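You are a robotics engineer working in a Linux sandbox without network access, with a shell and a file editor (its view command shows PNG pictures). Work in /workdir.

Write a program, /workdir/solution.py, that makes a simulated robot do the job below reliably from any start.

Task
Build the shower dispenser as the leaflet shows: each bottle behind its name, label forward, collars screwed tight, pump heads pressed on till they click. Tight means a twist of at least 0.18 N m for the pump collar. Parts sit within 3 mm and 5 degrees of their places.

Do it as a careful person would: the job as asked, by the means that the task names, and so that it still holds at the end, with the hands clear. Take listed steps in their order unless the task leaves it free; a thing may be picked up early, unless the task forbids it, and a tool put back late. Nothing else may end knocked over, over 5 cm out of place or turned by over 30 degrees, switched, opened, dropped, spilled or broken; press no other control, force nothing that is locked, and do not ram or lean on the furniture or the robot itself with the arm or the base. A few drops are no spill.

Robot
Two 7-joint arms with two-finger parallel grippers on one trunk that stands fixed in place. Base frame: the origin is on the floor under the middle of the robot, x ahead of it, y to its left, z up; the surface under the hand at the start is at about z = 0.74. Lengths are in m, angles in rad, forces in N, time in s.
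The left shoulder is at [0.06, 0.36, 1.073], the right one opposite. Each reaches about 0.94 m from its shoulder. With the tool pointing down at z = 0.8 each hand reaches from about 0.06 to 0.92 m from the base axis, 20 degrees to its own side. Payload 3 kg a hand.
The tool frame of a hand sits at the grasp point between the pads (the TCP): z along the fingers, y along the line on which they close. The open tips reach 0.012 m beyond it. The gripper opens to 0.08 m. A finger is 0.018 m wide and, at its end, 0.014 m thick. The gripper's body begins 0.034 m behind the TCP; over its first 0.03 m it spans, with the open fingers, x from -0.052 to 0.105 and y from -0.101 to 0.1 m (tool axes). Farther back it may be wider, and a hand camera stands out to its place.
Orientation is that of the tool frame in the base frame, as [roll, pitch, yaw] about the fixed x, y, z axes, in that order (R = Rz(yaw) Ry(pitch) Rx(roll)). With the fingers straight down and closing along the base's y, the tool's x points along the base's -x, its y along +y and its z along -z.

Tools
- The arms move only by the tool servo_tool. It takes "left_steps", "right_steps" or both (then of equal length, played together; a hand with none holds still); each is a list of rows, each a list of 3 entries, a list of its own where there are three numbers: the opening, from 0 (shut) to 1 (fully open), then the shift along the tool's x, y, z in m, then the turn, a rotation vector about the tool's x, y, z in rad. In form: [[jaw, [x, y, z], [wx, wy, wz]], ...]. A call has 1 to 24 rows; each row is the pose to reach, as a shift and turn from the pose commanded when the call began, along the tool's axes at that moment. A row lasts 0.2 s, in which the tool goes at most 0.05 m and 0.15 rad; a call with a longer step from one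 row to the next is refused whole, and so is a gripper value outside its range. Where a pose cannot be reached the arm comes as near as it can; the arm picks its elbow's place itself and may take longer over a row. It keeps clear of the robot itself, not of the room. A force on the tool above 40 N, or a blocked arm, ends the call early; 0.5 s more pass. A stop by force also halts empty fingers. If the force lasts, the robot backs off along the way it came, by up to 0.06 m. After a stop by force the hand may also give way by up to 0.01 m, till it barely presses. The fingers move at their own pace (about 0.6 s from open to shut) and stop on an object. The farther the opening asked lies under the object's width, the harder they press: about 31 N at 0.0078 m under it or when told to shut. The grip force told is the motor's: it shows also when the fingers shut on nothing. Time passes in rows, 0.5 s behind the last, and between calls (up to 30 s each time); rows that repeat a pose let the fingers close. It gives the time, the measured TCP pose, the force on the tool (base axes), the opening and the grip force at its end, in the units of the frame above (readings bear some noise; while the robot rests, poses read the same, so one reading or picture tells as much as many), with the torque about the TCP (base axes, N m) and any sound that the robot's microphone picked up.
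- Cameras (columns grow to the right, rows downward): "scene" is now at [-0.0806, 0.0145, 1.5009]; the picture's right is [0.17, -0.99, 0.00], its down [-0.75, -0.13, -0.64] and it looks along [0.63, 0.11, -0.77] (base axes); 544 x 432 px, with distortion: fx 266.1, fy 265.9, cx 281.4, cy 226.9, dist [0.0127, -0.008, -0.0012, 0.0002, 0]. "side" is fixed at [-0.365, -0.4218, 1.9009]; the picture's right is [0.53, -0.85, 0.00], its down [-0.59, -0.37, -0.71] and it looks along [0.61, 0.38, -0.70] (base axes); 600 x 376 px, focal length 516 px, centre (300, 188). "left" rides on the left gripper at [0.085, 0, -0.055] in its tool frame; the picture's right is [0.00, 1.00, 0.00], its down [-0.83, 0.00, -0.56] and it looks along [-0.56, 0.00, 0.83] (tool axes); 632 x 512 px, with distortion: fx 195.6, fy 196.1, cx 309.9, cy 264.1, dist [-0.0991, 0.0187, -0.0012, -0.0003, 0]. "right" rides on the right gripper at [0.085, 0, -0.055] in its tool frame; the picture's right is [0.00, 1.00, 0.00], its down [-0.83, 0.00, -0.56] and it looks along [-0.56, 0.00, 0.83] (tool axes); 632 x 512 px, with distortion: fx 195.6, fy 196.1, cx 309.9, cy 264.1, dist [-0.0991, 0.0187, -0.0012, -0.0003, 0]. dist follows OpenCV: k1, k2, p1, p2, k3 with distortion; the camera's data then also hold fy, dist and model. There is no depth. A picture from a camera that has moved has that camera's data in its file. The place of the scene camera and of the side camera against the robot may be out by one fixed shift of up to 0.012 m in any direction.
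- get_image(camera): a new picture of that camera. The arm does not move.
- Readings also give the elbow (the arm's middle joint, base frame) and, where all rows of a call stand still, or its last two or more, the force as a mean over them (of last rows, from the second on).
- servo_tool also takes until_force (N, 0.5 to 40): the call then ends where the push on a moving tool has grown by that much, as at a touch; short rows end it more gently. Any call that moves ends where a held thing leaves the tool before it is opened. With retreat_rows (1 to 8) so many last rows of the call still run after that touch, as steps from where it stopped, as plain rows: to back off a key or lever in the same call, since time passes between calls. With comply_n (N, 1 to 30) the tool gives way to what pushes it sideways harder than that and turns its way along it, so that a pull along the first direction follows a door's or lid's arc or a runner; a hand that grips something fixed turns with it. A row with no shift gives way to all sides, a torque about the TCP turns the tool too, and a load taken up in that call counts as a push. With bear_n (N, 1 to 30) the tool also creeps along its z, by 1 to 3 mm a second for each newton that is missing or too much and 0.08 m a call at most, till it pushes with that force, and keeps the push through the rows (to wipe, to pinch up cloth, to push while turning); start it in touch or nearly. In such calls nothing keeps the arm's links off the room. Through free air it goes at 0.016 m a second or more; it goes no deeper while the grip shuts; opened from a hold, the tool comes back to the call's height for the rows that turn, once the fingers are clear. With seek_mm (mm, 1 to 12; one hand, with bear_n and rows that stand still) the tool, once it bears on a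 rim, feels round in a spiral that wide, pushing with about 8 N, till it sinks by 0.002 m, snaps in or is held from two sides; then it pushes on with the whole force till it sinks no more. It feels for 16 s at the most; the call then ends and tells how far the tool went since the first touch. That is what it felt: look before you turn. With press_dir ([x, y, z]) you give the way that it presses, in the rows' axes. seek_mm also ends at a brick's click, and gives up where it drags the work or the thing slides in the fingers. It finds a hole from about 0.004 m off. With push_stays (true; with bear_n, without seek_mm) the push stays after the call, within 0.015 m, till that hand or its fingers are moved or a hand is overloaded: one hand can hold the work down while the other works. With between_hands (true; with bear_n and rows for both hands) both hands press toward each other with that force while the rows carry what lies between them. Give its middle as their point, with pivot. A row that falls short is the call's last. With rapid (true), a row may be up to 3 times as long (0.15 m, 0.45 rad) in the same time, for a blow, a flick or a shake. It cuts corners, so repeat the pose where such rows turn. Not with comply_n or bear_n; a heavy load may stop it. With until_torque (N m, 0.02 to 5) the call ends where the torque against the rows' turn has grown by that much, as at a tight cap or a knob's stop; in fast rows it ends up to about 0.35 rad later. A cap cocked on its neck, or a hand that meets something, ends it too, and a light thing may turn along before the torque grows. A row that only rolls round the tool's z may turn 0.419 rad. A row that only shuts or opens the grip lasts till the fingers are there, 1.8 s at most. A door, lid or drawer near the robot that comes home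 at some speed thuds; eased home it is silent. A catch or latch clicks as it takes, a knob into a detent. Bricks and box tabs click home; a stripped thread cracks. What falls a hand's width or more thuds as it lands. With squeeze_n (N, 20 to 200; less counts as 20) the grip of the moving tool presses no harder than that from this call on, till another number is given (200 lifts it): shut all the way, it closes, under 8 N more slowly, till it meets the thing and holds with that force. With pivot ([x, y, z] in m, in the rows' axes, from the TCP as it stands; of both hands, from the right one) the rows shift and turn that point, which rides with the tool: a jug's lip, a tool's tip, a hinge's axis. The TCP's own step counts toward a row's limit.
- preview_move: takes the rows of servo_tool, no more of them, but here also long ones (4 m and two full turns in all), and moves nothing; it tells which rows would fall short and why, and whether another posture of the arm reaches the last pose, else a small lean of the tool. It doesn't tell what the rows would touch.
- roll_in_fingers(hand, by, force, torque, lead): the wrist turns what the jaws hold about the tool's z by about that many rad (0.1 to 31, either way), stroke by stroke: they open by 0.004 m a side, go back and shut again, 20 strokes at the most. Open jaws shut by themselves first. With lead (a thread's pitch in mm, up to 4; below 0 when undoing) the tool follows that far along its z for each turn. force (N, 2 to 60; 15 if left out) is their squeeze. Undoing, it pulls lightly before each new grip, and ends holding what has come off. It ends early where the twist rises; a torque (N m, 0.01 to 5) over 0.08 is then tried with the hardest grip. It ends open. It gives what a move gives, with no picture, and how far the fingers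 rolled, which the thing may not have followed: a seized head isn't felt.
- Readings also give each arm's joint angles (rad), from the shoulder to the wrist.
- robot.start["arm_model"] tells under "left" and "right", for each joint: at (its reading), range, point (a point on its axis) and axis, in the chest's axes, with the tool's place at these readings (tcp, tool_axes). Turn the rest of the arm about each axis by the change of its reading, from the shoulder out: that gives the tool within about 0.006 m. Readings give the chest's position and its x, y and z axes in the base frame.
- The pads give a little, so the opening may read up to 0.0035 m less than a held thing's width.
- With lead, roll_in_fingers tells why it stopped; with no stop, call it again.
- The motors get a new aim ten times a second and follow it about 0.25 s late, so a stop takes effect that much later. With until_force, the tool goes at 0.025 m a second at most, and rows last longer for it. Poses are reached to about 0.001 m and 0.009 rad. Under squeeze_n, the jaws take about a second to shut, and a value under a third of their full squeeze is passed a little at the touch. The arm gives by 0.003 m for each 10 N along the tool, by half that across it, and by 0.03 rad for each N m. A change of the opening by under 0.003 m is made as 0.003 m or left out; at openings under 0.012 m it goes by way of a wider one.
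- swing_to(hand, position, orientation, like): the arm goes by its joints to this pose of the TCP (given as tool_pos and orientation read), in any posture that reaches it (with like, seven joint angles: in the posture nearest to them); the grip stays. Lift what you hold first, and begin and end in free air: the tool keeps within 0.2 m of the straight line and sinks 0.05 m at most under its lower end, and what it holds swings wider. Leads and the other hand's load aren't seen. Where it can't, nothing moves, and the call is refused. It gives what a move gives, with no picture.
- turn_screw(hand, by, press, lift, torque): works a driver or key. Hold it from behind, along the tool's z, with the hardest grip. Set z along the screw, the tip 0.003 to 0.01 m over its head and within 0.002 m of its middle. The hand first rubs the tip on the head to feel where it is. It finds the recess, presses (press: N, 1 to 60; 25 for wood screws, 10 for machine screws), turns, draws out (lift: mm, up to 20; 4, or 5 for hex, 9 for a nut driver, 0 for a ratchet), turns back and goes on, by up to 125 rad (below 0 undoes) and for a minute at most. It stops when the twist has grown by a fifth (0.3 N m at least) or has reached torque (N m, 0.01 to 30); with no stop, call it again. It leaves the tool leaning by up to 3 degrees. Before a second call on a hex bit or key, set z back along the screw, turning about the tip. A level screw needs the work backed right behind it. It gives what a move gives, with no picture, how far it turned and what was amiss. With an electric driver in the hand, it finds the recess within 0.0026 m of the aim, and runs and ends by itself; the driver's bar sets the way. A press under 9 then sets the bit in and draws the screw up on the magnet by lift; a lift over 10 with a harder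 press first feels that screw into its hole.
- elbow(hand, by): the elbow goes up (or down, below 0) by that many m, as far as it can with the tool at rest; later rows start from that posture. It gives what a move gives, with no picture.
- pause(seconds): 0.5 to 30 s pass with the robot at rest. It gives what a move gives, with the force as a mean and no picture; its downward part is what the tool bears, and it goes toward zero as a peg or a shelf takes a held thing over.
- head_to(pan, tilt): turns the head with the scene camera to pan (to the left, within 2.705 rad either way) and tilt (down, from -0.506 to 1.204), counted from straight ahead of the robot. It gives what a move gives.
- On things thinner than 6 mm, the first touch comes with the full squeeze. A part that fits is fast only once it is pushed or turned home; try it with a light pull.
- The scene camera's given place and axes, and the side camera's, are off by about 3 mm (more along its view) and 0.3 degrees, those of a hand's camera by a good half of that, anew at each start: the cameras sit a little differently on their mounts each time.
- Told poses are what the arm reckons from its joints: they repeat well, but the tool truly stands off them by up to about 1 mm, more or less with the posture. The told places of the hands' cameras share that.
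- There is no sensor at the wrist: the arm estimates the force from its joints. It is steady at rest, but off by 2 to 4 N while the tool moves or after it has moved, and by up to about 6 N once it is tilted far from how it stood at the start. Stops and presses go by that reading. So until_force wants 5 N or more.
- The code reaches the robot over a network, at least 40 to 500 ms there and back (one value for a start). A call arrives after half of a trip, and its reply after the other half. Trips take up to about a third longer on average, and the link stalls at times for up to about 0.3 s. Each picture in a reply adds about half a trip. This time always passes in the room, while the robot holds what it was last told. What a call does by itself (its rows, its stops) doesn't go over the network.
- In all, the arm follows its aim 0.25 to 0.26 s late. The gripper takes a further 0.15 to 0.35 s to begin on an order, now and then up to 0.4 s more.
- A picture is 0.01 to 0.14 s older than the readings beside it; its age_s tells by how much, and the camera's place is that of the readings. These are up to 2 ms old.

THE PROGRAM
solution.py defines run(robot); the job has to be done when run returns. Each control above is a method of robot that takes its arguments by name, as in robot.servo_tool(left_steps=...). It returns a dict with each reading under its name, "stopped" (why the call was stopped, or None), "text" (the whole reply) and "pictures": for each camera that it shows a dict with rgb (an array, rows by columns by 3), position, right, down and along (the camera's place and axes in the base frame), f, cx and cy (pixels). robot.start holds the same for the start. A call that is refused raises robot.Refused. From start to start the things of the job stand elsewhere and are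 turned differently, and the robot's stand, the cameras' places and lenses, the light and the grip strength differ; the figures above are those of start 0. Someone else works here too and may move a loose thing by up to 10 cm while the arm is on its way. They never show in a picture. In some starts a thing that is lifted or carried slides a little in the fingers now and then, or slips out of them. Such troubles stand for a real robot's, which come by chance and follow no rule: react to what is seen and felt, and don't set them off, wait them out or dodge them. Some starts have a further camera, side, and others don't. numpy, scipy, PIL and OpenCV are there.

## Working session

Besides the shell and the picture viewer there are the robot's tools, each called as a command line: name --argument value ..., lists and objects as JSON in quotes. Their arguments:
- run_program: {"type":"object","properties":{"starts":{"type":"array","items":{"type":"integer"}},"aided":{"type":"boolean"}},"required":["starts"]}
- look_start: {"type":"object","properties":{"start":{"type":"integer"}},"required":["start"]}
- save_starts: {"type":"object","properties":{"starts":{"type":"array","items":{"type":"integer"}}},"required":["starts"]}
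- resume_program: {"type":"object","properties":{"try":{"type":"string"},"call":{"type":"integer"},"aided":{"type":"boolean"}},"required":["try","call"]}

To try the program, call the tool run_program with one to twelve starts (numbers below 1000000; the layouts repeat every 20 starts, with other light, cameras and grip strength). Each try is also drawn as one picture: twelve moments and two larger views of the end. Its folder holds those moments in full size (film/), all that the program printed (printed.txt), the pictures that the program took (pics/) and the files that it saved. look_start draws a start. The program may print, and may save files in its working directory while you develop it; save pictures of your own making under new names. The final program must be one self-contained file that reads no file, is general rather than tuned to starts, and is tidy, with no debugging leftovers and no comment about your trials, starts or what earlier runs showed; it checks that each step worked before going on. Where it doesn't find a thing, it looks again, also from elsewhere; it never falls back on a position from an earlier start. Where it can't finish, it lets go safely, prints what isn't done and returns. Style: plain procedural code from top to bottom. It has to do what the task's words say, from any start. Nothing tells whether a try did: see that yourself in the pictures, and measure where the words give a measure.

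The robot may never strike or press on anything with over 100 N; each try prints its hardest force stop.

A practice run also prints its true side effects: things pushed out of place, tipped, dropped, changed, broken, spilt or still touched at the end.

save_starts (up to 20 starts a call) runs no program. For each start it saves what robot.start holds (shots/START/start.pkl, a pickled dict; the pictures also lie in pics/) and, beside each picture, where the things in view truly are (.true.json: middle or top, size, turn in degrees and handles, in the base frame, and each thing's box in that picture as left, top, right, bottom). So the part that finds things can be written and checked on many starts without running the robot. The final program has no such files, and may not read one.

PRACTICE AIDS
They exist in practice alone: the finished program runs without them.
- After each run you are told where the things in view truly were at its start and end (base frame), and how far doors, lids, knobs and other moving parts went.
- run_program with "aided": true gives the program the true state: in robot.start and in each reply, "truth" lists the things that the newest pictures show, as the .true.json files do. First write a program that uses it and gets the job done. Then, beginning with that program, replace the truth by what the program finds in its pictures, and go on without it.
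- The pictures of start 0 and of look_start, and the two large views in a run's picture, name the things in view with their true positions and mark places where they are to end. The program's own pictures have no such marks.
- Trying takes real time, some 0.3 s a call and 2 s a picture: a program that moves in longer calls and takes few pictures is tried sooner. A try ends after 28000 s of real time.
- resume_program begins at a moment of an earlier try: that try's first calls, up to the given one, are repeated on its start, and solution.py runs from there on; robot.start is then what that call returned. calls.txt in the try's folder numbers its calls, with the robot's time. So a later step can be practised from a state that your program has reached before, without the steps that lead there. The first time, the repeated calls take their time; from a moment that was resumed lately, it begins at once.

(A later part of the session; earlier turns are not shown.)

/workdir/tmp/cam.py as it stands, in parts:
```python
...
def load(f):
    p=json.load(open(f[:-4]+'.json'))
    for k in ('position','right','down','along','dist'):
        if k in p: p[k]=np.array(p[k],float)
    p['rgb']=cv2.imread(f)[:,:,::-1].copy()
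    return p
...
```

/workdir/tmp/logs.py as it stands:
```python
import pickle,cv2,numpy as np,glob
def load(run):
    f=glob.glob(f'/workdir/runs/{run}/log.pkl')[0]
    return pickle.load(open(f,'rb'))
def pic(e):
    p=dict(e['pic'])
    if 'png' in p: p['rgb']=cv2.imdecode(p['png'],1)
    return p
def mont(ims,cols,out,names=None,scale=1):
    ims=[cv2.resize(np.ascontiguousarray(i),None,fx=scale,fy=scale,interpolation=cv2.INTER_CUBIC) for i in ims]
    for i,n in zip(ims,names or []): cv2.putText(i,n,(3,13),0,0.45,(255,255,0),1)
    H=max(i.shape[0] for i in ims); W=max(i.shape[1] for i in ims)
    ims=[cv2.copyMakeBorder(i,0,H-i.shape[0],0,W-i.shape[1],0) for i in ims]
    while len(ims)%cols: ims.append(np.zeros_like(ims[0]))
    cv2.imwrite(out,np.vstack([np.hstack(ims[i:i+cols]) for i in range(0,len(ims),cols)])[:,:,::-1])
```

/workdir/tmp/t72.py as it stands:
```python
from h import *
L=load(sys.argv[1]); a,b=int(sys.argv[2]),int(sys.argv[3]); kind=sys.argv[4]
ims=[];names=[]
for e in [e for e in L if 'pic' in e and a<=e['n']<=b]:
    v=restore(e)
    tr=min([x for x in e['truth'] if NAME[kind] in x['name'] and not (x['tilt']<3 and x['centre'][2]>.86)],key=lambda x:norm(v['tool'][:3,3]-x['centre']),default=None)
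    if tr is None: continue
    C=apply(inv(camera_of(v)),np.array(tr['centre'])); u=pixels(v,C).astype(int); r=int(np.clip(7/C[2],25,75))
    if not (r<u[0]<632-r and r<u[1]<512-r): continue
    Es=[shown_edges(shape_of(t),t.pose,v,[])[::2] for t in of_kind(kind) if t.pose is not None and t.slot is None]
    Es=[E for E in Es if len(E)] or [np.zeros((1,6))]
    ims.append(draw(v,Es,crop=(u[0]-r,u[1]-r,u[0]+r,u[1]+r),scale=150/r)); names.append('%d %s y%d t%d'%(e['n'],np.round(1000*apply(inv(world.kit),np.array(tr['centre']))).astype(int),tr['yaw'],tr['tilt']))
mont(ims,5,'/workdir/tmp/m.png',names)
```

```bash
cd /workdir/tmp && python3 t72.py 051_start369 660 730 head 2>&1 | tail -3; cat ../src/b_shapes.py
```

```text
# ---------------------------------------------------------------- the kit and the hand

SLOTS = (-0.068, 0.0, 0.068)
POSTS = (-0.105, 0.105)
RACK = box(0.036, 0.1696, 0, 0.0798, shift(0.06, -0.24))
FIXTURES = [RACK] + [box(0.05, 0.007, 0, 0.008, shift(-0.14, y)) for y in (-0.034, 0.034)]
LEAFLET = box(0.4, 1.2, 0, 0.3, shift(0.42))
BOARD = model(0.006, [box(0.319, 0.699, -0.012, 0, shift(-0.03))] + FIXTURES,
              marks=[box(0.3126, 0.6926, 0, 0, shift(-0.03))])
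CADDY = model(0.006, [box(0.062, 0.236, 0, 0.0297)] + [rod(0.0078, 0.0297, 0.13, shift(0, y)) for y in POSTS],
              marks=[box(0.0395, 0.0476, 0.0297, 0.0297, shift(0, y)) for y in SLOTS])
SPOUT = shift(z=0.0137) @ spin(y=-90 * DEG)
SHAPES = {
    'bottle': model(0.003, [box(0.0374, 0.0454, 0, 0.0948), rod(0.0259, 0.0948, 0.1162)],
                    marks=[ring(0.0175, 0.1162)]),
    'bar': model(0.004, [box(0.0397, 0.2355, 0, 0.008)],
                 marks=[ring(0.0289, 0.008, shift(0, y)) for y in SLOTS]
                 + [ring(0.0092, 0.008, shift(0, y)) for y in POSTS]),
    'pump': model(0.002, [rod(0.0117, 0.078, 0.0961)],
                  [rod(0.0047, 0, 0.05), rod(0.0152, 0.055, 0.0765), rod(0.0251, 0.0765, 0.078),
                   rod(0.0068, 0.0961, 0.1031)], [ring(0.0251, 0.078), ring(0.0052, 0.1041)]),
    'collar': model(0.002, [], [rod(0.034, 0.0008, 0.0138)],
                    [ring(0.0332, 0.0003), ring(0.0334, 0.0143), ring(0.0129, 0.0143), ring(0.0262, 0.0003)]),
    'head': model(0.002, [], [rod(0.0203, 0, 0.0168), rod(0.0052, 0.009, 0.0276, SPOUT)],
                  [ring(0.0202, 0), ring(0.0072, 0), ring(0.0179, 0.0181),
                   ring(0.0052, 0.0103, SPOUT), ring(0.0052, 0.0276, SPOUT)]),
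}
LABEL = rims(box(0.0474, 0.0381, 0.0189, 0.0189, shift(z=0.057) @ spin(y=-90 * DEG)), 0.003)
LABELLED = dict(SHAPES['bottle'], edges=np.vstack([SHAPES['bottle']['edges'], LABEL]))


def shape_of(thing):
    """A part's model; a bottle's has the label once it is known on which face that is."""
    return LABELLED if thing.label_weight >= 0.5 else SHAPES[thing.kind]


def grip(tip, width, ways, spare=0.024, ahead=0.0, across=0.0):
    """A way to hold a part: the height of the finger tips over its foot, its width there, the turns of the
    hand about it in degrees, how much wider the jaws open, and how far off its axis they take it."""
    return SimpleNamespace(spot=(ahead, across, tip), width=width, ways=ways, spare=spare)


ANY = range(0, 360, 5)
PAST_SPOUT = [way + turn for way in (0, 180) for turn in (0, -10, 10, -20, 20, -28, 28)]

# The first grip of a kind is the best; the others serve where room is short, the bar's last one by two holes.
GRIPS = {
    'bottle': [grip(0.097, 0.026, ANY)],
    'bar': [grip(tip, 0.04, [90, 270]) for tip in (-0.005, 0.0015)]
           + [grip(0.002, 0.0454, [0, 180], 0.009, across=0.034)],
    'pump': [grip(0.08, 0.012, ANY)],
    'collar': [grip(0.002, 0.034, ANY, 0.016), grip(0.004, 0.034, ANY, 0.016, ahead=-0.006)],
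    'head': [grip(0.002, 0.0204, ways, 0.016) for ways in ([0, 180], PAST_SPOUT)]
            + [grip(0.005, 0.0204, PAST_SPOUT, 0.016, ahead=-0.005)],
}
# A bottle that has fallen over may also be taken by its body, if need be by its upper edges alone;
# a collar or a head by its foot, which leaves the fingers room to tip it.
FALLEN_GRIPS = {
    'bottle': [grip(tip, width, [way + turn for turn in (0, 180, -10, 10, 170, 190)[:6 if ahead else 2]], ahead=ahead)
               for ahead in (0, -0.017, 0.017) for tip in (0.07, 0.04, 0.012)
               for width, way in ((0.0454, 0), (0.0374, 90))],
    'collar': [grip(-0.01, 0.034, ANY, 0.016)],
    'head': [grip(-0.01, 0.0204, ANY, 0.016, ahead) for ahead in (-0.0035, 0.0035)],
}
# The small parts, each with the leans in degrees from which it settles by itself on its side and on its foot.
SMALL = {'collar': (100, 35), 'head': (110, 20)}

# alike: turns after which the part looks the same
# seat: height of its foot in the dispenser, over the board
# above: how far over its seat it is lined up
# slack: how far over its seat it may be let go
KINDS = {
    'bottle': SimpleNamespace(alike=[0], seat=0.007, above=0.03, slack=0.004),
    'bar': SimpleNamespace(alike=[0, 180], seat=0.102, above=0.035, slack=0.005),
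    'pump': SimpleNamespace(alike=ANY, seat=0.047, above=0.084, slack=0.005),
    'collar': SimpleNamespace(alike=ANY, seat=0.12, above=0.036, slack=0.02),
    'head': SimpleNamespace(alike=[0], seat=0.143, above=0.015, slack=0.0065),
}
SCREWED_SEAT = 0.114
PITCH = 0.003

# Where parts are kept in the kit.
STORES = {'bar': [shift(-0.14, 0, 0.008)], 'pump': [shift(0.06, y, 0.004) for y in (-0.18, -0.24, -0.3)]}


def toppled(kind, turn, lean):
    """A part turned about its axis and tipped over by so many degrees, resting on the ground."""
    points = np.vstack([rims(solid, 0.001) for solid in SHAPES[kind]['solids']] + [SHAPES[kind]['edges']])[:, :3]
    T = spin(y=lean * DEG) @ spin(z=turn * DEG)
    x, y, _ = T[:3, 2] * points[:, 2].max() / 2
    return shift(-x, -y, -apply(T, points)[:, 2].min()) @ T


# How parts can rest on the ground, the likeliest first: standing, upside down, lying, leaning on something.
RESTS = {
    'bottle': [[np.eye(4)], [toppled('bottle', turn, 90) for turn in (0, 90)],
               [toppled('bottle', turn, lean) for turn in (0, 90) for lean in (*range(12, 85, 11), 101, 112)],
               [toppled('bottle', turn, 90) for turn in (22, 45, 68, 112, 135, 158)]],
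    'bar': [[np.eye(4)], [shift(z=0.008)]],
    'pump': [[toppled('pump', 0, lean) for lean in (82.5, 109)],
             [toppled('pump', 0, lean) for lean in range(10, 75, 9)]],
    'collar': [[np.eye(4)], [toppled('collar', 0, 180)], [toppled('collar', 0, 90)]],
    'head': [[np.eye(4)], [toppled('head', 0, 180)], [toppled('head', turn, 90) for turn in (-105, -35, 35, 105)],
             [toppled('head', turn, 90) for turn in (-88, -70, -52, -18, 0, 18, 52, 70, 88)]],
}

# The outline of one black finger pad as the hand's camera sees it, from the pad's gripping face.
PAD = np.vstack([line_points(a, b, 0.0005) for a, b in (
    ((-0.009, 0.002, -0.0054), (-0.009, 0.0065, -0.0054)),
    ((0.009, 0.002, 0.0092), (0.009, 0.007, 0.0092)),
    ((-0.007, 0.008, -0.006), (0.006, 0.008, -0.006)),
    ((0.0089, 0.0094, -0.004), (0.0089, 0.0093, 0.007)))])


def pad_edges(opening):
    edges = carried(shift(y=opening / 2), PAD)
    return np.vstack([edges, edges * [1, -1, 1, 1, -1, 1]])


def hand_solids(opening):
    """What of the hand can stand in its own camera's way."""
    tips = [box(0.019, 0.015, -0.0065, 0.0095, shift(y=s * (opening / 2 + 0.007))) for s in (1, -1)]
    roots = [box(0.022, 0.024, -0.04, -0.003, shift(y=s * (opening / 2 + 0.019))) for s in (1, -1)]
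    return tips + roots + [box(0.05, 0.22, -0.1, -0.029)]


def shell(x0, x1, y0, y1, z0, z1, step):
    """Points on the sides and the leading face of a block in the tool frame."""
    P = grid(*[np.linspace(a, b, int((b - a) / step) + 2) for a, b in ((x0, x1), (y0, y1), (z0, z1))])
    return P[np.isin(P[:, 0], (x0, x1)) | np.isin(P[:, 1], (y0, y1)) | (P[:, 2] == z1)]


PALM = np.vstack([shell(-0.024, 0.024, -0.104, 0.104, -0.1, -0.034, 0.01),
                  shell(-0.033, 0.033, -0.035, 0.035, -0.115, -0.08, 0.012),
                  shell(-0.045, 0.045, -0.045, 0.045, -0.2, -0.115, 0.02),
                  shell(-0.053, -0.03, -0.017, 0.017, -0.086, -0.044, 0.012),
                  shell(0.06, 0.113, -0.015, 0.015, -0.087, -0.05, 0.01)])
FINGER = np.vstack([grid(np.linspace(-0.009, 0.009, 5), np.linspace(0, 0.014 + 0.26 * (0.012 - z), 4), [z])
                    for z in np.linspace(0.012, -0.034, 10)])


def hand_points(opening):
    finger = FINGER + [0, opening / 2, 0]
    return np.vstack([PALM, finger, finger * [1, -1, 1]])
```

View /workdir/tmp/m.png

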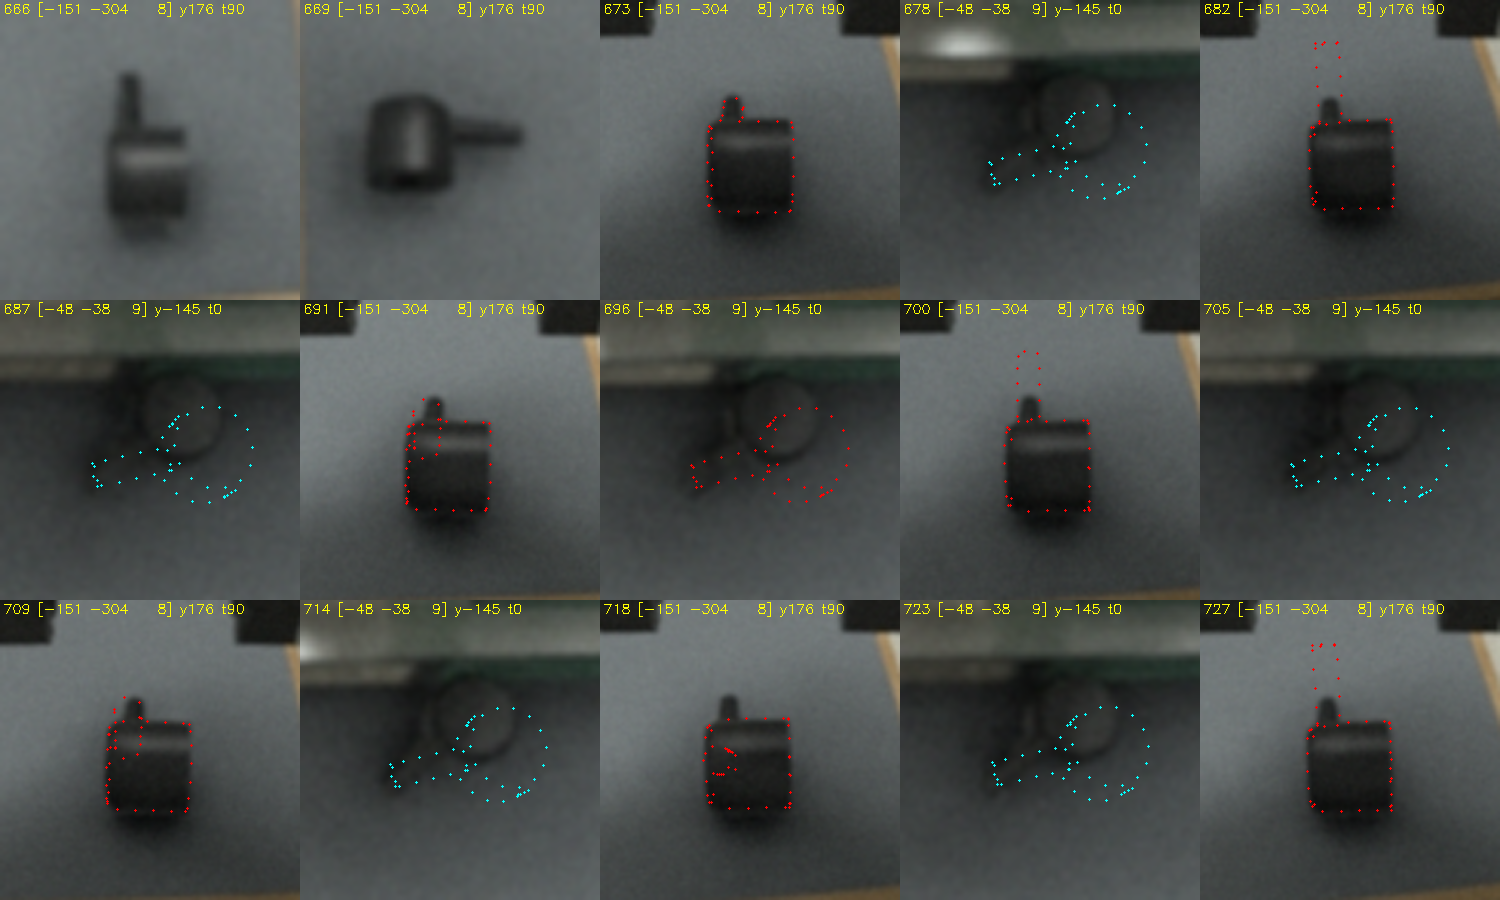

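```bash
cd /workdir && sed -n '/#751 /,/#765 /p' runs/051_start369/log.txt | cut -c1-260; python3 tmp/sum.py '051_start379' | cut -c1-190 | grep -v "  tw \|locate\|LOSE\| cpu\|NOT YET\|INJECTED\|thud" | tail -40; cd tmp; cat > t80.py <<'E'
from h import *
L=load(sys.argv[1]); a,b=int(sys.argv[2]),int(sys.argv[3]); h=sys.argv[4]
for e in L:
    if 'call' in e and a<=e['n']<=b:
        r=e['r']; print(e['n'],e['call'][:6],e['kw'],np.round(r[h+'_tool_pos'],3).tolist(),np.round(r[h+'_orientation'],2),'F',np.round(r[h+'_contact_force']),'o',r[h+'_opening'],'q',np.round(r[h+'_joint angles'],1),'el',np.round(r[h+'_elbow'],2),(r['stopped'] or '')[:40])
E
python3 t80.py 051_start369 752 761 right
```

```text
1524 #751  caddy (-0.2 0.6 -0.0 y-0 l0.0) -0.01 0.62 1.00 
1524 #751  == install head 1 (-158.4 -312.8 10.0 y176 l88.8)
1524 #751  RELAY None
1524 #751  NOTE relay cpu 0
1524 #751  NOTE ROUGH (-158.4 -312.8 10.0 y176 l88.8) roll 107 -> ('(-148.4 -159.1 10.3 y-170 l88.8)', 'right', 7, None, 'lean 0')
1524 #751  NOTE push cpu 16
1524 #751  pick right cost 6.8 tilt 89 yaw 164 open 34 (-148.4 -159.1 10.3 y-170 l88.8)
1552 #755  hover (-158.4 -312.7 10.0 y176 l88.0) err [-7.3 -0.5 17.7] y-90 true tilt 90
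1557 #759  STOP stopped in row 1 (right hand): the force on the tool passed its limit at 43 N (the readings are from after the stop); the commanded pose is now the measured one
1558 #759  TROUBLE stopped in row 1 (right hand): the force on the tool passed its limit at 43 N (the readings are from after the stop); the commanded pose is now the measured one
1566 #765  caddy (-0.2 0.6 -0.0 y0 l0.0) 0.01 0.63 1.00 
  [head 2] 752 #417  NOTE DROP head at 0.13
  [head 2] 795 #440  NOTE DROP head at 0.20
  [head 1] 891 #497  NOTE DROP head at 0.27
  [head 1] 929 #520  NOTE DROP head at 0.27
  [head 1] 969 #543  NOTE DROP head at 0.16
  [head 0] 1045 #587  RELAY None
  [head 0] 1045 #587  NOTE ROUGH (-56.1 -110.9 18.1 y-144 l180.0) roll 172 -> ('(-150.0 200.0 18.1 y-100 l180.0)', 'right', 12, None, 'lean 30')
  [head 0] 1084 #594  TROUBLE a part has been moved
  [head 0] 1109 #608  RELAY None
  [head 0] 1109 #608  NOTE ROUGH (-50.2 -116.1 18.1 y-122 l180.0) roll 171 -> ('(-105.0 200.0 18.1 y-60 l180.0)', 'right', 13, None, 'lean 30')
  [head 0] 1146 #615  TROUBLE the head is not quite where it was
  [head 0] 1157 #623  RELAY None
  [head 0] 1157 #623  NOTE ROUGH (-50.4 -116.0 18.1 y168 l179.9) roll 54 -> ('(-105.0 150.0 18.1 y-180 l179.9)', 'right', 12, None, 'lean 30')
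  [head 0] 1208 #638  NOTE right hand out of reach, approached as far as the arm can row 10 (row 10: the arm would meet the other arm; short by 0.005 m and 0.0 r
  [head 0] 1226 #649  NOTE the right upper arm leant on something, up to 109 N
  [head 0] 1228 #649  TROUBLE stopped in row 6 (right hand): the arm was blocked (upper arm on something outside); the commanded pose is now the measured one
  [head 0] 1230 #651  NOTE the right upper arm leant on something, up to 112 N
  [head 0] 1232 #651  TROUBLE stopped in row 3 (right hand): the arm was blocked; the commanded pose is now the measured one
  [head 0] 1234 #653  NOTE the right forearm leant on something, up to 64 N
  [head 0] 1236 #653  TROUBLE stopped in row 2 (right hand): the arm was blocked (forearm on something outside); the commanded pose is now the measured one
  [head 0] 1237 #655  NOTE the right forearm leant on something, up to 86 N
  [head 0] 1239 #655  TROUBLE stopped in row 2 (right hand): the arm was blocked; the commanded pose is now the measured one
  [head 0] 1241 #657  NOTE the right forearm leant on something, up to 71 N
  [head 0] 1242 #657  TROUBLE stopped in row 2 (right hand): the arm was blocked; the commanded pose is now the measured one
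    clicks 2
752 servo_ {} [0.403, -0.354, 0.938] [-3.14  0.   -2.96] F [-0. -1.  0.] o 0.0349 q [-0.2 -0.4  0.2  2.9  0.2  0.7 -0.3] el [ 0.01 -0.33  1.4 ] 
753 servo_ {} [0.403, -0.354, 0.816] [-3.14  0.   -2.96] F [ 0. -2. -1.] o 0.0349 q [-0.3  0.1  0.3  2.9 -0.1  0.2 -0.1] el [ 0.16 -0.37  1.38] 
754 pause {'seconds': 0.7} [0.403, -0.354, 0.816] [-3.14  0.   -2.96] F [ 0. -2. -1.] o 0.0349 q [-0.3  0.1  0.3  2.9 -0.1  0.2 -0.1] el [ 0.16 -0.37  1.38] Traceback (most recent call last):
  File "/workdir/tmp/t80.py", line 5, in <module>
    r=e['r']; print(e['n'],e['call'][:6],e['kw'],np.round(r[h+'_tool_pos'],3).tolist(),np.round(r[h+'_orientation'],2),'F',np.round(r[h+'_contact_force']),'o',r[h+'_opening'],'q',np.round(r[h+'_joint angles'],1),'el',np.round(r[h+'_elbow'],2),(r['stopped'] or '')[:40])
                                                          ~^^^^^^^^^^^^^^^
KeyError: 'right_tool_pos'
```

```bash
cd /workdir/tmp; sed -i "s/if 'call' in e and a<=/if 'call' in e and e['call']!='get_image' and a<=/" t80.py; python3 t80.py 051_start369 756 761 right; python3 t80.py 051_start379 628 657 right; sed -n '/#623 /,/#649 /p' ../runs/051_start379/log.txt | cut -c1-200; python3 t80.py 051_start379 638 638 left; head -3 ../runs/051_start379/log.txt
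```

```text
756 servo_ {'until_force': 8} [0.403, -0.354, 0.767] [ 3.13 -0.   -2.96] F [-1. -1. -1.] o 0.0349 q [-0.2  0.3  0.1  2.8 -0.3  0.   0. ] el [ 0.22 -0.38  1.36] 
757 pause {'seconds': 0.7} [0.403, -0.354, 0.767] [ 3.13 -0.   -2.96] F [-1. -1. -1.] o 0.0349 q [-0.2  0.3  0.1  2.8 -0.3  0.   0. ] el [ 0.22 -0.38  1.36] 
759 servo_ {'squeeze_n': 200} [0.403, -0.354, 0.767] [ 3.12 -0.01 -2.96] F [-1. -2.  0.] o 0.0176 q [-0.2  0.3  0.1  2.8 -0.3  0.1  0. ] el [ 0.22 -0.38  1.36] stopped in row 1 (right hand): the force
760 pause {'seconds': 1.0} [0.403, -0.354, 0.767] [ 3.12 -0.01 -2.96] F [-0. -2.  0.] o 0.0176 q [-0.2  0.3  0.1  2.8 -0.3  0.1  0. ] el [ 0.22 -0.38  1.36] 
761 servo_ {} [0.403, -0.354, 0.767] [ 3.12 -0.01 -2.96] F [-0. -2.  0.] o 0.0275 q [-0.2  0.3  0.1  2.8 -0.3  0.1  0. ] el [ 0.22 -0.38  1.36] 
628 servo_ {} [0.549, 0.028, 0.819] [ 3.14  0.52 -2.56] F [ 2. -0. -2.] o 0.0326 q [ 0.8  0.6 -0.1  2.2  0.2 -0.2 -0. ] el [ 0.24 -0.19  1.29] 
629 pause {'seconds': 0.7} [0.549, 0.028, 0.819] [ 3.14  0.52 -2.56] F [ 2. -1. -2.] o 0.0326 q [ 0.8  0.6 -0.1  2.2  0.2 -0.2 -0. ] el [ 0.24 -0.19  1.29] 
631 servo_ {'until_force': 8} [0.551, 0.028, 0.769] [-3.14  0.53 -2.54] F [ 2. -1.  0.] o 0.0326 q [ 0.7  0.7 -0.   2.2  0.1 -0.3 -0. ] el [ 0.26 -0.18  1.25] 
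632 pause {'seconds': 0.7} [0.551, 0.028, 0.769] [-3.14  0.53 -2.54] F [ 2. -1.  1.] o 0.0326 q [ 0.7  0.7 -0.   2.2  0.1 -0.3 -0. ] el [ 0.26 -0.18  1.25] 
634 servo_ {'squeeze_n': 200} [0.551, 0.028, 0.77] [ 3.14  0.53 -2.54] F [ 2. -1.  2.] o 0.0188 q [ 0.7  0.7 -0.   2.2  0.1 -0.3 -0. ] el [ 0.26 -0.18  1.26] 
635 servo_ {} [0.552, 0.028, 0.955] [-3.14  0.53 -2.53] F [ 1. -1. -3.] o 0.0188 q [ 0.9  0.3 -0.2  2.3  0.1  0.1  0. ] el [ 0.17 -0.25  1.36] 
636 servo_ {} [0.552, 0.029, 0.955] [-3.14  0.26 -2.53] F [ 2. -2. -3.] o 0.0188 q [ 0.9  0.3 -0.3  2.1  0.1  0.5 -0. ] el [ 0.17 -0.24  1.35] 
637 servo_ {} [0.552, 0.028, 0.955] [-3.14 -0.   -2.53] F [ 1. -2. -2.] o 0.0188 q [ 0.9  0.4 -0.3  1.9  0.1  0.9 -0. ] el [ 0.19 -0.22  1.34] 
638 servo_ {} [0.498, 0.288, 0.955] [ 3.14 -0.   -2.35] F [ 1. -1. -1.] o 0.0188 q [ 1.   0.9 -0.1  0.9  0.1  1.3  0.2] el [ 0.22 -0.1   1.19] 
639 servo_ {} [0.499, 0.294, 0.956] [-3.14  0.26 -2.35] F [ 2. -1. -2.] o 0.0188 q [ 1.1  0.8 -0.2  1.3  0.1  0.8  0.2] el [ 0.19 -0.12  1.25] 
640 servo_ {} [0.499, 0.294, 0.956] [-3.13  0.52 -2.35] F [ 2. -2. -1.] o 0.0188 q [ 1.2  0.7 -0.2  1.6  0.   0.4  0.2] el [ 0.18 -0.13  1.27] 
641 servo_ {} [0.498, 0.293, 0.79] [-3.13  0.53 -2.35] F [ 0. -1.  0.] o 0.0188 q [ 1.1  1.  -0.2  1.5  0.   0.2  0.3] el [ 0.2  -0.09  1.18] 
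642 servo_ {'until_force': 8} [0.498, 0.293, 0.77] [-3.13  0.53 -2.35] F [ 1. -2.  2.] o 0.0188 q [ 1.1  1.  -0.2  1.5  0.   0.1  0.3] el [ 0.2  -0.08  1.16] 
643 servo_ {} [0.498, 0.293, 0.769] [-3.13  0.52 -2.35] F [ 1. -2.  0.] o 0.0288 q [ 1.1  1.  -0.2  1.5  0.   0.1  0.3] el [ 0.21 -0.08  1.16] 
644 servo_ {} [0.498, 0.292, 0.819] [-3.13  0.52 -2.35] F [ 1. -1. -2.] o 0.0288 q [ 1.1  0.9 -0.2  1.5  0.   0.2  0.2] el [ 0.2  -0.09  1.2 ] 
645 servo_ {} [0.497, 0.293, 1.049] [-3.12  0.52 -2.34] F [-1. -4. -8.] o 0.0288 q [ 1.2  0.6 -0.2  1.5  0.   0.6  0.2] el [ 0.16 -0.15  1.3 ] 
646 servo_ {} [0.495, 0.291, 1.05] [-3.13  0.29 -2.31] F [-11. -18.  -5.] o 0.0288 q [ 1.1  0.6 -0.2  1.3  0.1  0.9  0.1] el [ 0.18 -0.14  1.28] 
647 servo_ {} [0.487, 0.281, 1.052] [ 3.14  0.03 -2.31] F [-11. -17.  -4.] o 0.0288 q [ 0.5  1.1  1.3  0.9 -1.1  1.6  0.5] el [ 0.29 -0.16  1.18] 
648 elbow {'hand': 'right', 'by': 0.2} [0.487, 0.281, 1.052] [ 3.14  0.03 -2.31] F [-11. -18.  -4.] o 0.0288 q [ 0.5  1.1  1.3  0.9 -1.1  1.6  0.5] el [ 0.29 -0.15  1.19] 
649 servo_ {} [0.476, 0.118, 1.052] [-3.14  0.01 -2.66] F [ 1. -2. -1.] o 0.0288 q [-0.2  0.9  1.5  1.7 -0.9  1.4  0.9] el [ 0.32 -0.34  1.26] stopped in row 6 (right hand): the arm w
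650 pause {'seconds': 1.0} [0.476, 0.118, 1.052] [-3.14  0.01 -2.66] F [ 1. -2. -1.] o 0.0288 q [-0.2  0.9  1.5  1.7 -0.9  1.4  0.9] el [ 0.32 -0.34  1.26] 
651 servo_ {} [0.473, 0.092, 1.053] [-3.14  0.02 -2.71] F [ 1. -1. -1.] o 0.0288 q [-0.3  0.8  1.5  1.8 -0.9  1.4  0.9] el [ 0.31 -0.36  1.28] stopped in row 3 (right hand): the arm w
652 pause {'seconds': 1.0} [0.473, 0.092, 1.053] [-3.14  0.02 -2.71] F [ 1. -1. -1.] o 0.0288 q [-0.3  0.8  1.5  1.8 -0.9  1.4  0.9] el [ 0.31 -0.36  1.28] 
653 servo_ {} [0.47, 0.086, 1.053] [-3.14  0.02 -2.72] F [ 1. -1. -1.] o 0.0288 q [-0.4  0.7  1.5  1.8 -0.8  1.3  0.9] el [ 0.29 -0.36  1.3 ] stopped in row 2 (right hand): the arm w
654 pause {'seconds': 1.0} [0.47, 0.087, 1.053] [-3.14  0.02 -2.72] F [ 1. -1. -1.] o 0.0288 q [-0.4  0.7  1.5  1.8 -0.8  1.3  0.9] el [ 0.29 -0.36  1.3 ] 
655 servo_ {} [0.466, 0.08, 1.053] [-3.14  0.02 -2.74] F [ 0. -2. -2.] o 0.0288 q [-0.4  0.6  1.4  1.9 -0.7  1.2  0.9] el [ 0.27 -0.36  1.32] stopped in row 2 (right hand): the arm w
656 pause {'seconds': 1.0} [0.466, 0.08, 1.054] [-3.14  0.02 -2.73] F [-0. -2. -2.] o 0.0288 q [-0.4  0.6  1.4  1.9 -0.7  1.2  0.9] el [ 0.27 -0.36  1.32] 
657 servo_ {} [0.462, 0.073, 1.054] [ 3.14  0.03 -2.74] F [-0. -1. -1.] o 0.0288 q [-0.4  0.6  1.5  1.9 -0.7  1.2  0.9] el [ 0.26 -0.36  1.33] stopped in row 2 (right hand): the arm w
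1157 #623  caddy (0.1 0.2 -0.0 y-0 l0.0) -0.06 0.56 1.00 
1157 #623  == install head 0 (-50.4 -116.0 18.1 y168 l179.9)
1157 #623  RELAY None
1157 #623  NOTE relay cpu 0
1157 #623  NOTE ROUGH (-50.4 -116.0 18.1 y168 l179.9) roll 54 -> ('(-105.0 150.0 18.1 y-180 l179.9)', 'right', 12, None, 'lean 30')
1157 #623  NOTE push cpu 54
1157 #623  pick right cost 12.1 tilt 150 yaw 135 open 32 (-105.0 150.0 18.1 y-180 l179.9)
1195 #630  hover (-50.3 -115.9 18.1 y170 l179.8) err [-10.2 -14.1  17.2] y112 true tilt 180
1202 #634  picked open 18.8 28.3
1208 #638  NOTE right hand out of reach, approached as far as the arm can row 10 (row 10: the arm would meet the other arm; short by 0.005 m and 0.0 rad)
1219 #644  LOSE head
1226 #649  STOP stopped in row 6 (right hand): the arm was blocked (upper arm on something outside); the commanded pose is now the measured one
638 servo_ {} [0.458, 0.429, 1.052] [ 3.14 -0.   -3.13] F [-2. -2.  2.] o 0.0596 q [-0.3 -0.4  0.1  2.5  0.   1.  -0.2] el [0.01 0.33 1.4 ] 
   3 #4  kit (array([608.7, 150.3, 750.3]), np.float64(-0.14))
  20 #15  calibrated right [609.8 149.9 751.1] -0.03
  39 #26  calibrated left [610.1 150.1 750.9] 0.19
```

```bash
cd /workdir/tmp; cat ed.py; cp -r ../src src_v10; sed -n 1,140p ../src/c_vision.py
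```

```text
def sub(f,a,b):
    s=open(f).read(); assert s.count(a)==1,(f,a,s.count(a)); open(f,'w').write(s.replace(a,b))
def between(f,a,b,new):
    s=open(f).read(); i=s.index(a); j=s.index(b,i) if b else len(s); open(f,'w').write(s[:i]+new+s[j:])
A,B,C,D,E,F,G=['/workdir/src/'+n+'.py' for n in('a_base','b_shapes','c_vision','d_parts','e_plan','f_move','g_steps')]
V='/workdir/src/dev.py'


# ---------------------------------------------------------------- edges in pictures

COARSE = ((8, (4, 3, 2)), (5, (2, 1.5, 1)), (3, (1, 0.7, 0.6)), (2, (0.6, 0.6)))
FINE = COARSE[1:]


def camera_pose(picture):
    T = shift(*picture['position'])
    axes = np.array([picture['right'], picture['down'], picture['along']]).T
    T[:3, :3] = Rotation.from_matrix(axes).as_matrix()
    return T


def make_view(picture, hand, tool, opening):
    """A picture with its camera."""
    view = dict(hand=hand, tool=tool, opening=opening, dist=[float(k) for k in picture['dist']],
                focal=np.float32([picture['f'], picture['fy']]), centre=np.float32([picture['cx'], picture['cy']]))
    return with_edges(view, cv2.GaussianBlur(np.asarray(picture['rgb'], np.float32), (0, 0), 0.7))


def with_edges(view, smooth):
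    """The view with these colours, and with a field of their edges' directions as doubled angles."""
    gx, gy = (cv2.Sobel(smooth, -1, dx, 1 - dx, scale=1 / 8) for dx in (1, 0))
    xx, yy, xy = (gx * gx).sum(2), (gy * gy).sum(2), (gx * gy).sum(2)
    field = np.dstack([yy - xx, -2 * xy]) / (xx + yy + faint(smooth.mean(2)) ** 2)[..., None]
    for solid in hand_solids(view['opening']):
        corners = pixels(view, apply(inv(world.mount[view['hand']]), rims(solid, 0.005)[:, :3]))
        cv2.fillConvexPoly(field, cv2.convexHull(np.clip(corners, -2000, 2000).astype(np.int32)), (0, 0))
    return dict(view, smooth=smooth, field=cv2.GaussianBlur(field, (0, 0), 1.0))


def faint(brightness):
    """The slope at which an edge counts half."""
    return 0.05 * brightness + 1.2


def camera_of(view):
    return view['tool'] @ world.mount[view['hand']]


def pixels(view, C):
    """Pixel positions of points given in the camera's axes."""
    k1, k2, p1, p2, k3 = view['dist']
    z = np.maximum(C[..., 2], 1e-3)
    x, y = np.clip(C[..., 0] / z, -4, 4), np.clip(C[..., 1] / z, -4, 4)
    r = x * x + y * y
    g = 1 + r * (k1 + r * (k2 + r * k3))
    return np.stack([x * g + 2 * p1 * x * y + p2 * (r + 2 * x * x),
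                     y * g + 2 * p2 * x * y + p1 * (r + 2 * y * y)], -1) * view['focal'] + view['centre']


def sample(image, uv):
    return cv2.remap(image, uv.astype(np.float32), None, cv2.INTER_LINEAR)


def colours(view, P):
    return sample(view['smooth'], pixels(view, apply(inv(camera_of(view)), P))[None])[0]


def in_sight(P, view, blockers):
    """Which points the picture shows, past the hand itself and the given solids."""
    camera = camera_of(view)
    C = apply(inv(camera), P)
    uv = pixels(view, C)
    inside = (C[:, 2] > 0.02) & (uv > 8).all(1) & (uv < np.array(view['smooth'].shape[1::-1]) - 9).all(1)
    fingers = placed(hand_solids(view['opening']), view['tool'])
    return inside & ~hidden(P, camera[:3, 3], blockers + fingers, 0.0004)


def outline(shape, pose, eye):
    """The edges that a shape turns toward the eye."""
    eye = apply(inv(pose), eye)
    edges = np.vstack([shape['edges']] + [flanks(s, eye, shape['step']) for s in shape['solids'] if s[0]])
    return carried(pose, edges[~hidden(edges[:, :3], eye, shape['solids'], -0.0002)])


def shown_edges(shape, pose, view, blockers):
    edges = outline(shape, pose, camera_of(view)[:3, 3])
    return edges[in_sight(edges[:, :3], view, blockers)]


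def matches(view, edges, reach):
    """For each model point: how a shift of it moves it across its edge (px per m), and the
    offsets (px) and strengths of the picture's edges on that cross line."""
    camera = camera_of(view)
    C = apply(inv(camera), edges[:, :3])
    uv = pixels(view, C)
    J = np.stack([pixels(view, C + 1e-5 * axis) - uv for axis in camera[:3, :3]], -1) / 1e-5
    along = np.einsum('nij,nj->ni', J, edges[:, 3:])
    along /= norm(along, axis=1, keepdims=True) + 1e-9
    across = along[:, ::-1] * [1, -1]
    s = np.arange(-reach - 1.0, reach + 1.1, 0.5)
    line = uv[:, None] + across[:, None] * s[:, None]
    profile = sum(sample(view['smooth'], line + k * along[:, None]) for k in (-1, 0, 1)) / 3
    slope = norm(profile[:, 2:] - profile[:, :-2], axis=2)
    a, b, c = slope[:, :-2], slope[:, 1:-1], slope[:, 2:]
    peak = (b > a) & (b >= c)
    # Overexposed white spreads a little beyond its true edge.
    glare = 0.35 * np.diff(1.0 * (profile[:, [0, -1]].mean(2) > 251))
    offset = peak * (s[2:-2] + glare + 0.25 * (a - c) / np.minimum(a - 2 * b + c, -1e-6))
    strength = peak * b ** 2 / (b ** 2 + faint(profile[:, 2:-2].mean(2)) ** 2)
    return np.einsum('ni,nij->nj', across, J), offset, strength


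def levers(frame, edges, rate):
    """How the points' offsets change with a small shift and turn in the axes of frame."""
    rate = rate @ frame[:3, :3]
    return np.hstack([rate, np.cross(apply(inv(frame), edges[:, :3]), rate)])


def settle(rows, sigma, gone, spreads):
    """The robust least squares step that lays model points on picture edges, held back by a
    prior of width sigma, and how well each point then lies on an edge."""
    J, offset, strength = (np.vstack(part) for part in zip(*rows))
    stiffness = 1 / np.square(sigma)
    step = np.zeros(len(sigma))
    for spread in spreads:
        weight = strength * np.exp(-0.5 * ((offset - (J @ step)[:, None]) / spread) ** 2)
        total = weight.sum(1)
        A = J * (total / (total + 0.15))[:, None]
        target = (weight * offset).sum(1) / (total + 1e-9)
        step = np.linalg.solve(A.T @ J + np.diag(stiffness), A.T @ target - stiffness * gone)
    return step, weight.max(1)


def fit(shape, pose, views, blockers, frame, sigma, schedule=FINE):
    """Moves pose, within sigma in the axes of frame, till the shape lies on the pictures' edges.
    Gives the pose, the share of the shown edges that the pictures bear out, and how much of the
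    shape they show, 1 being about one whole view."""
    gone = np.zeros(6)
    for reach, spreads in schedule:
        rows = []
        for view in views:
            edges = shown_edges(shape, pose, view, blockers)
            if len(edges):
                rate, offset, strength = matches(view, edges, reach)
                rows.append((levers(frame, edges, rate), offset, strength))
        if not rows:
```

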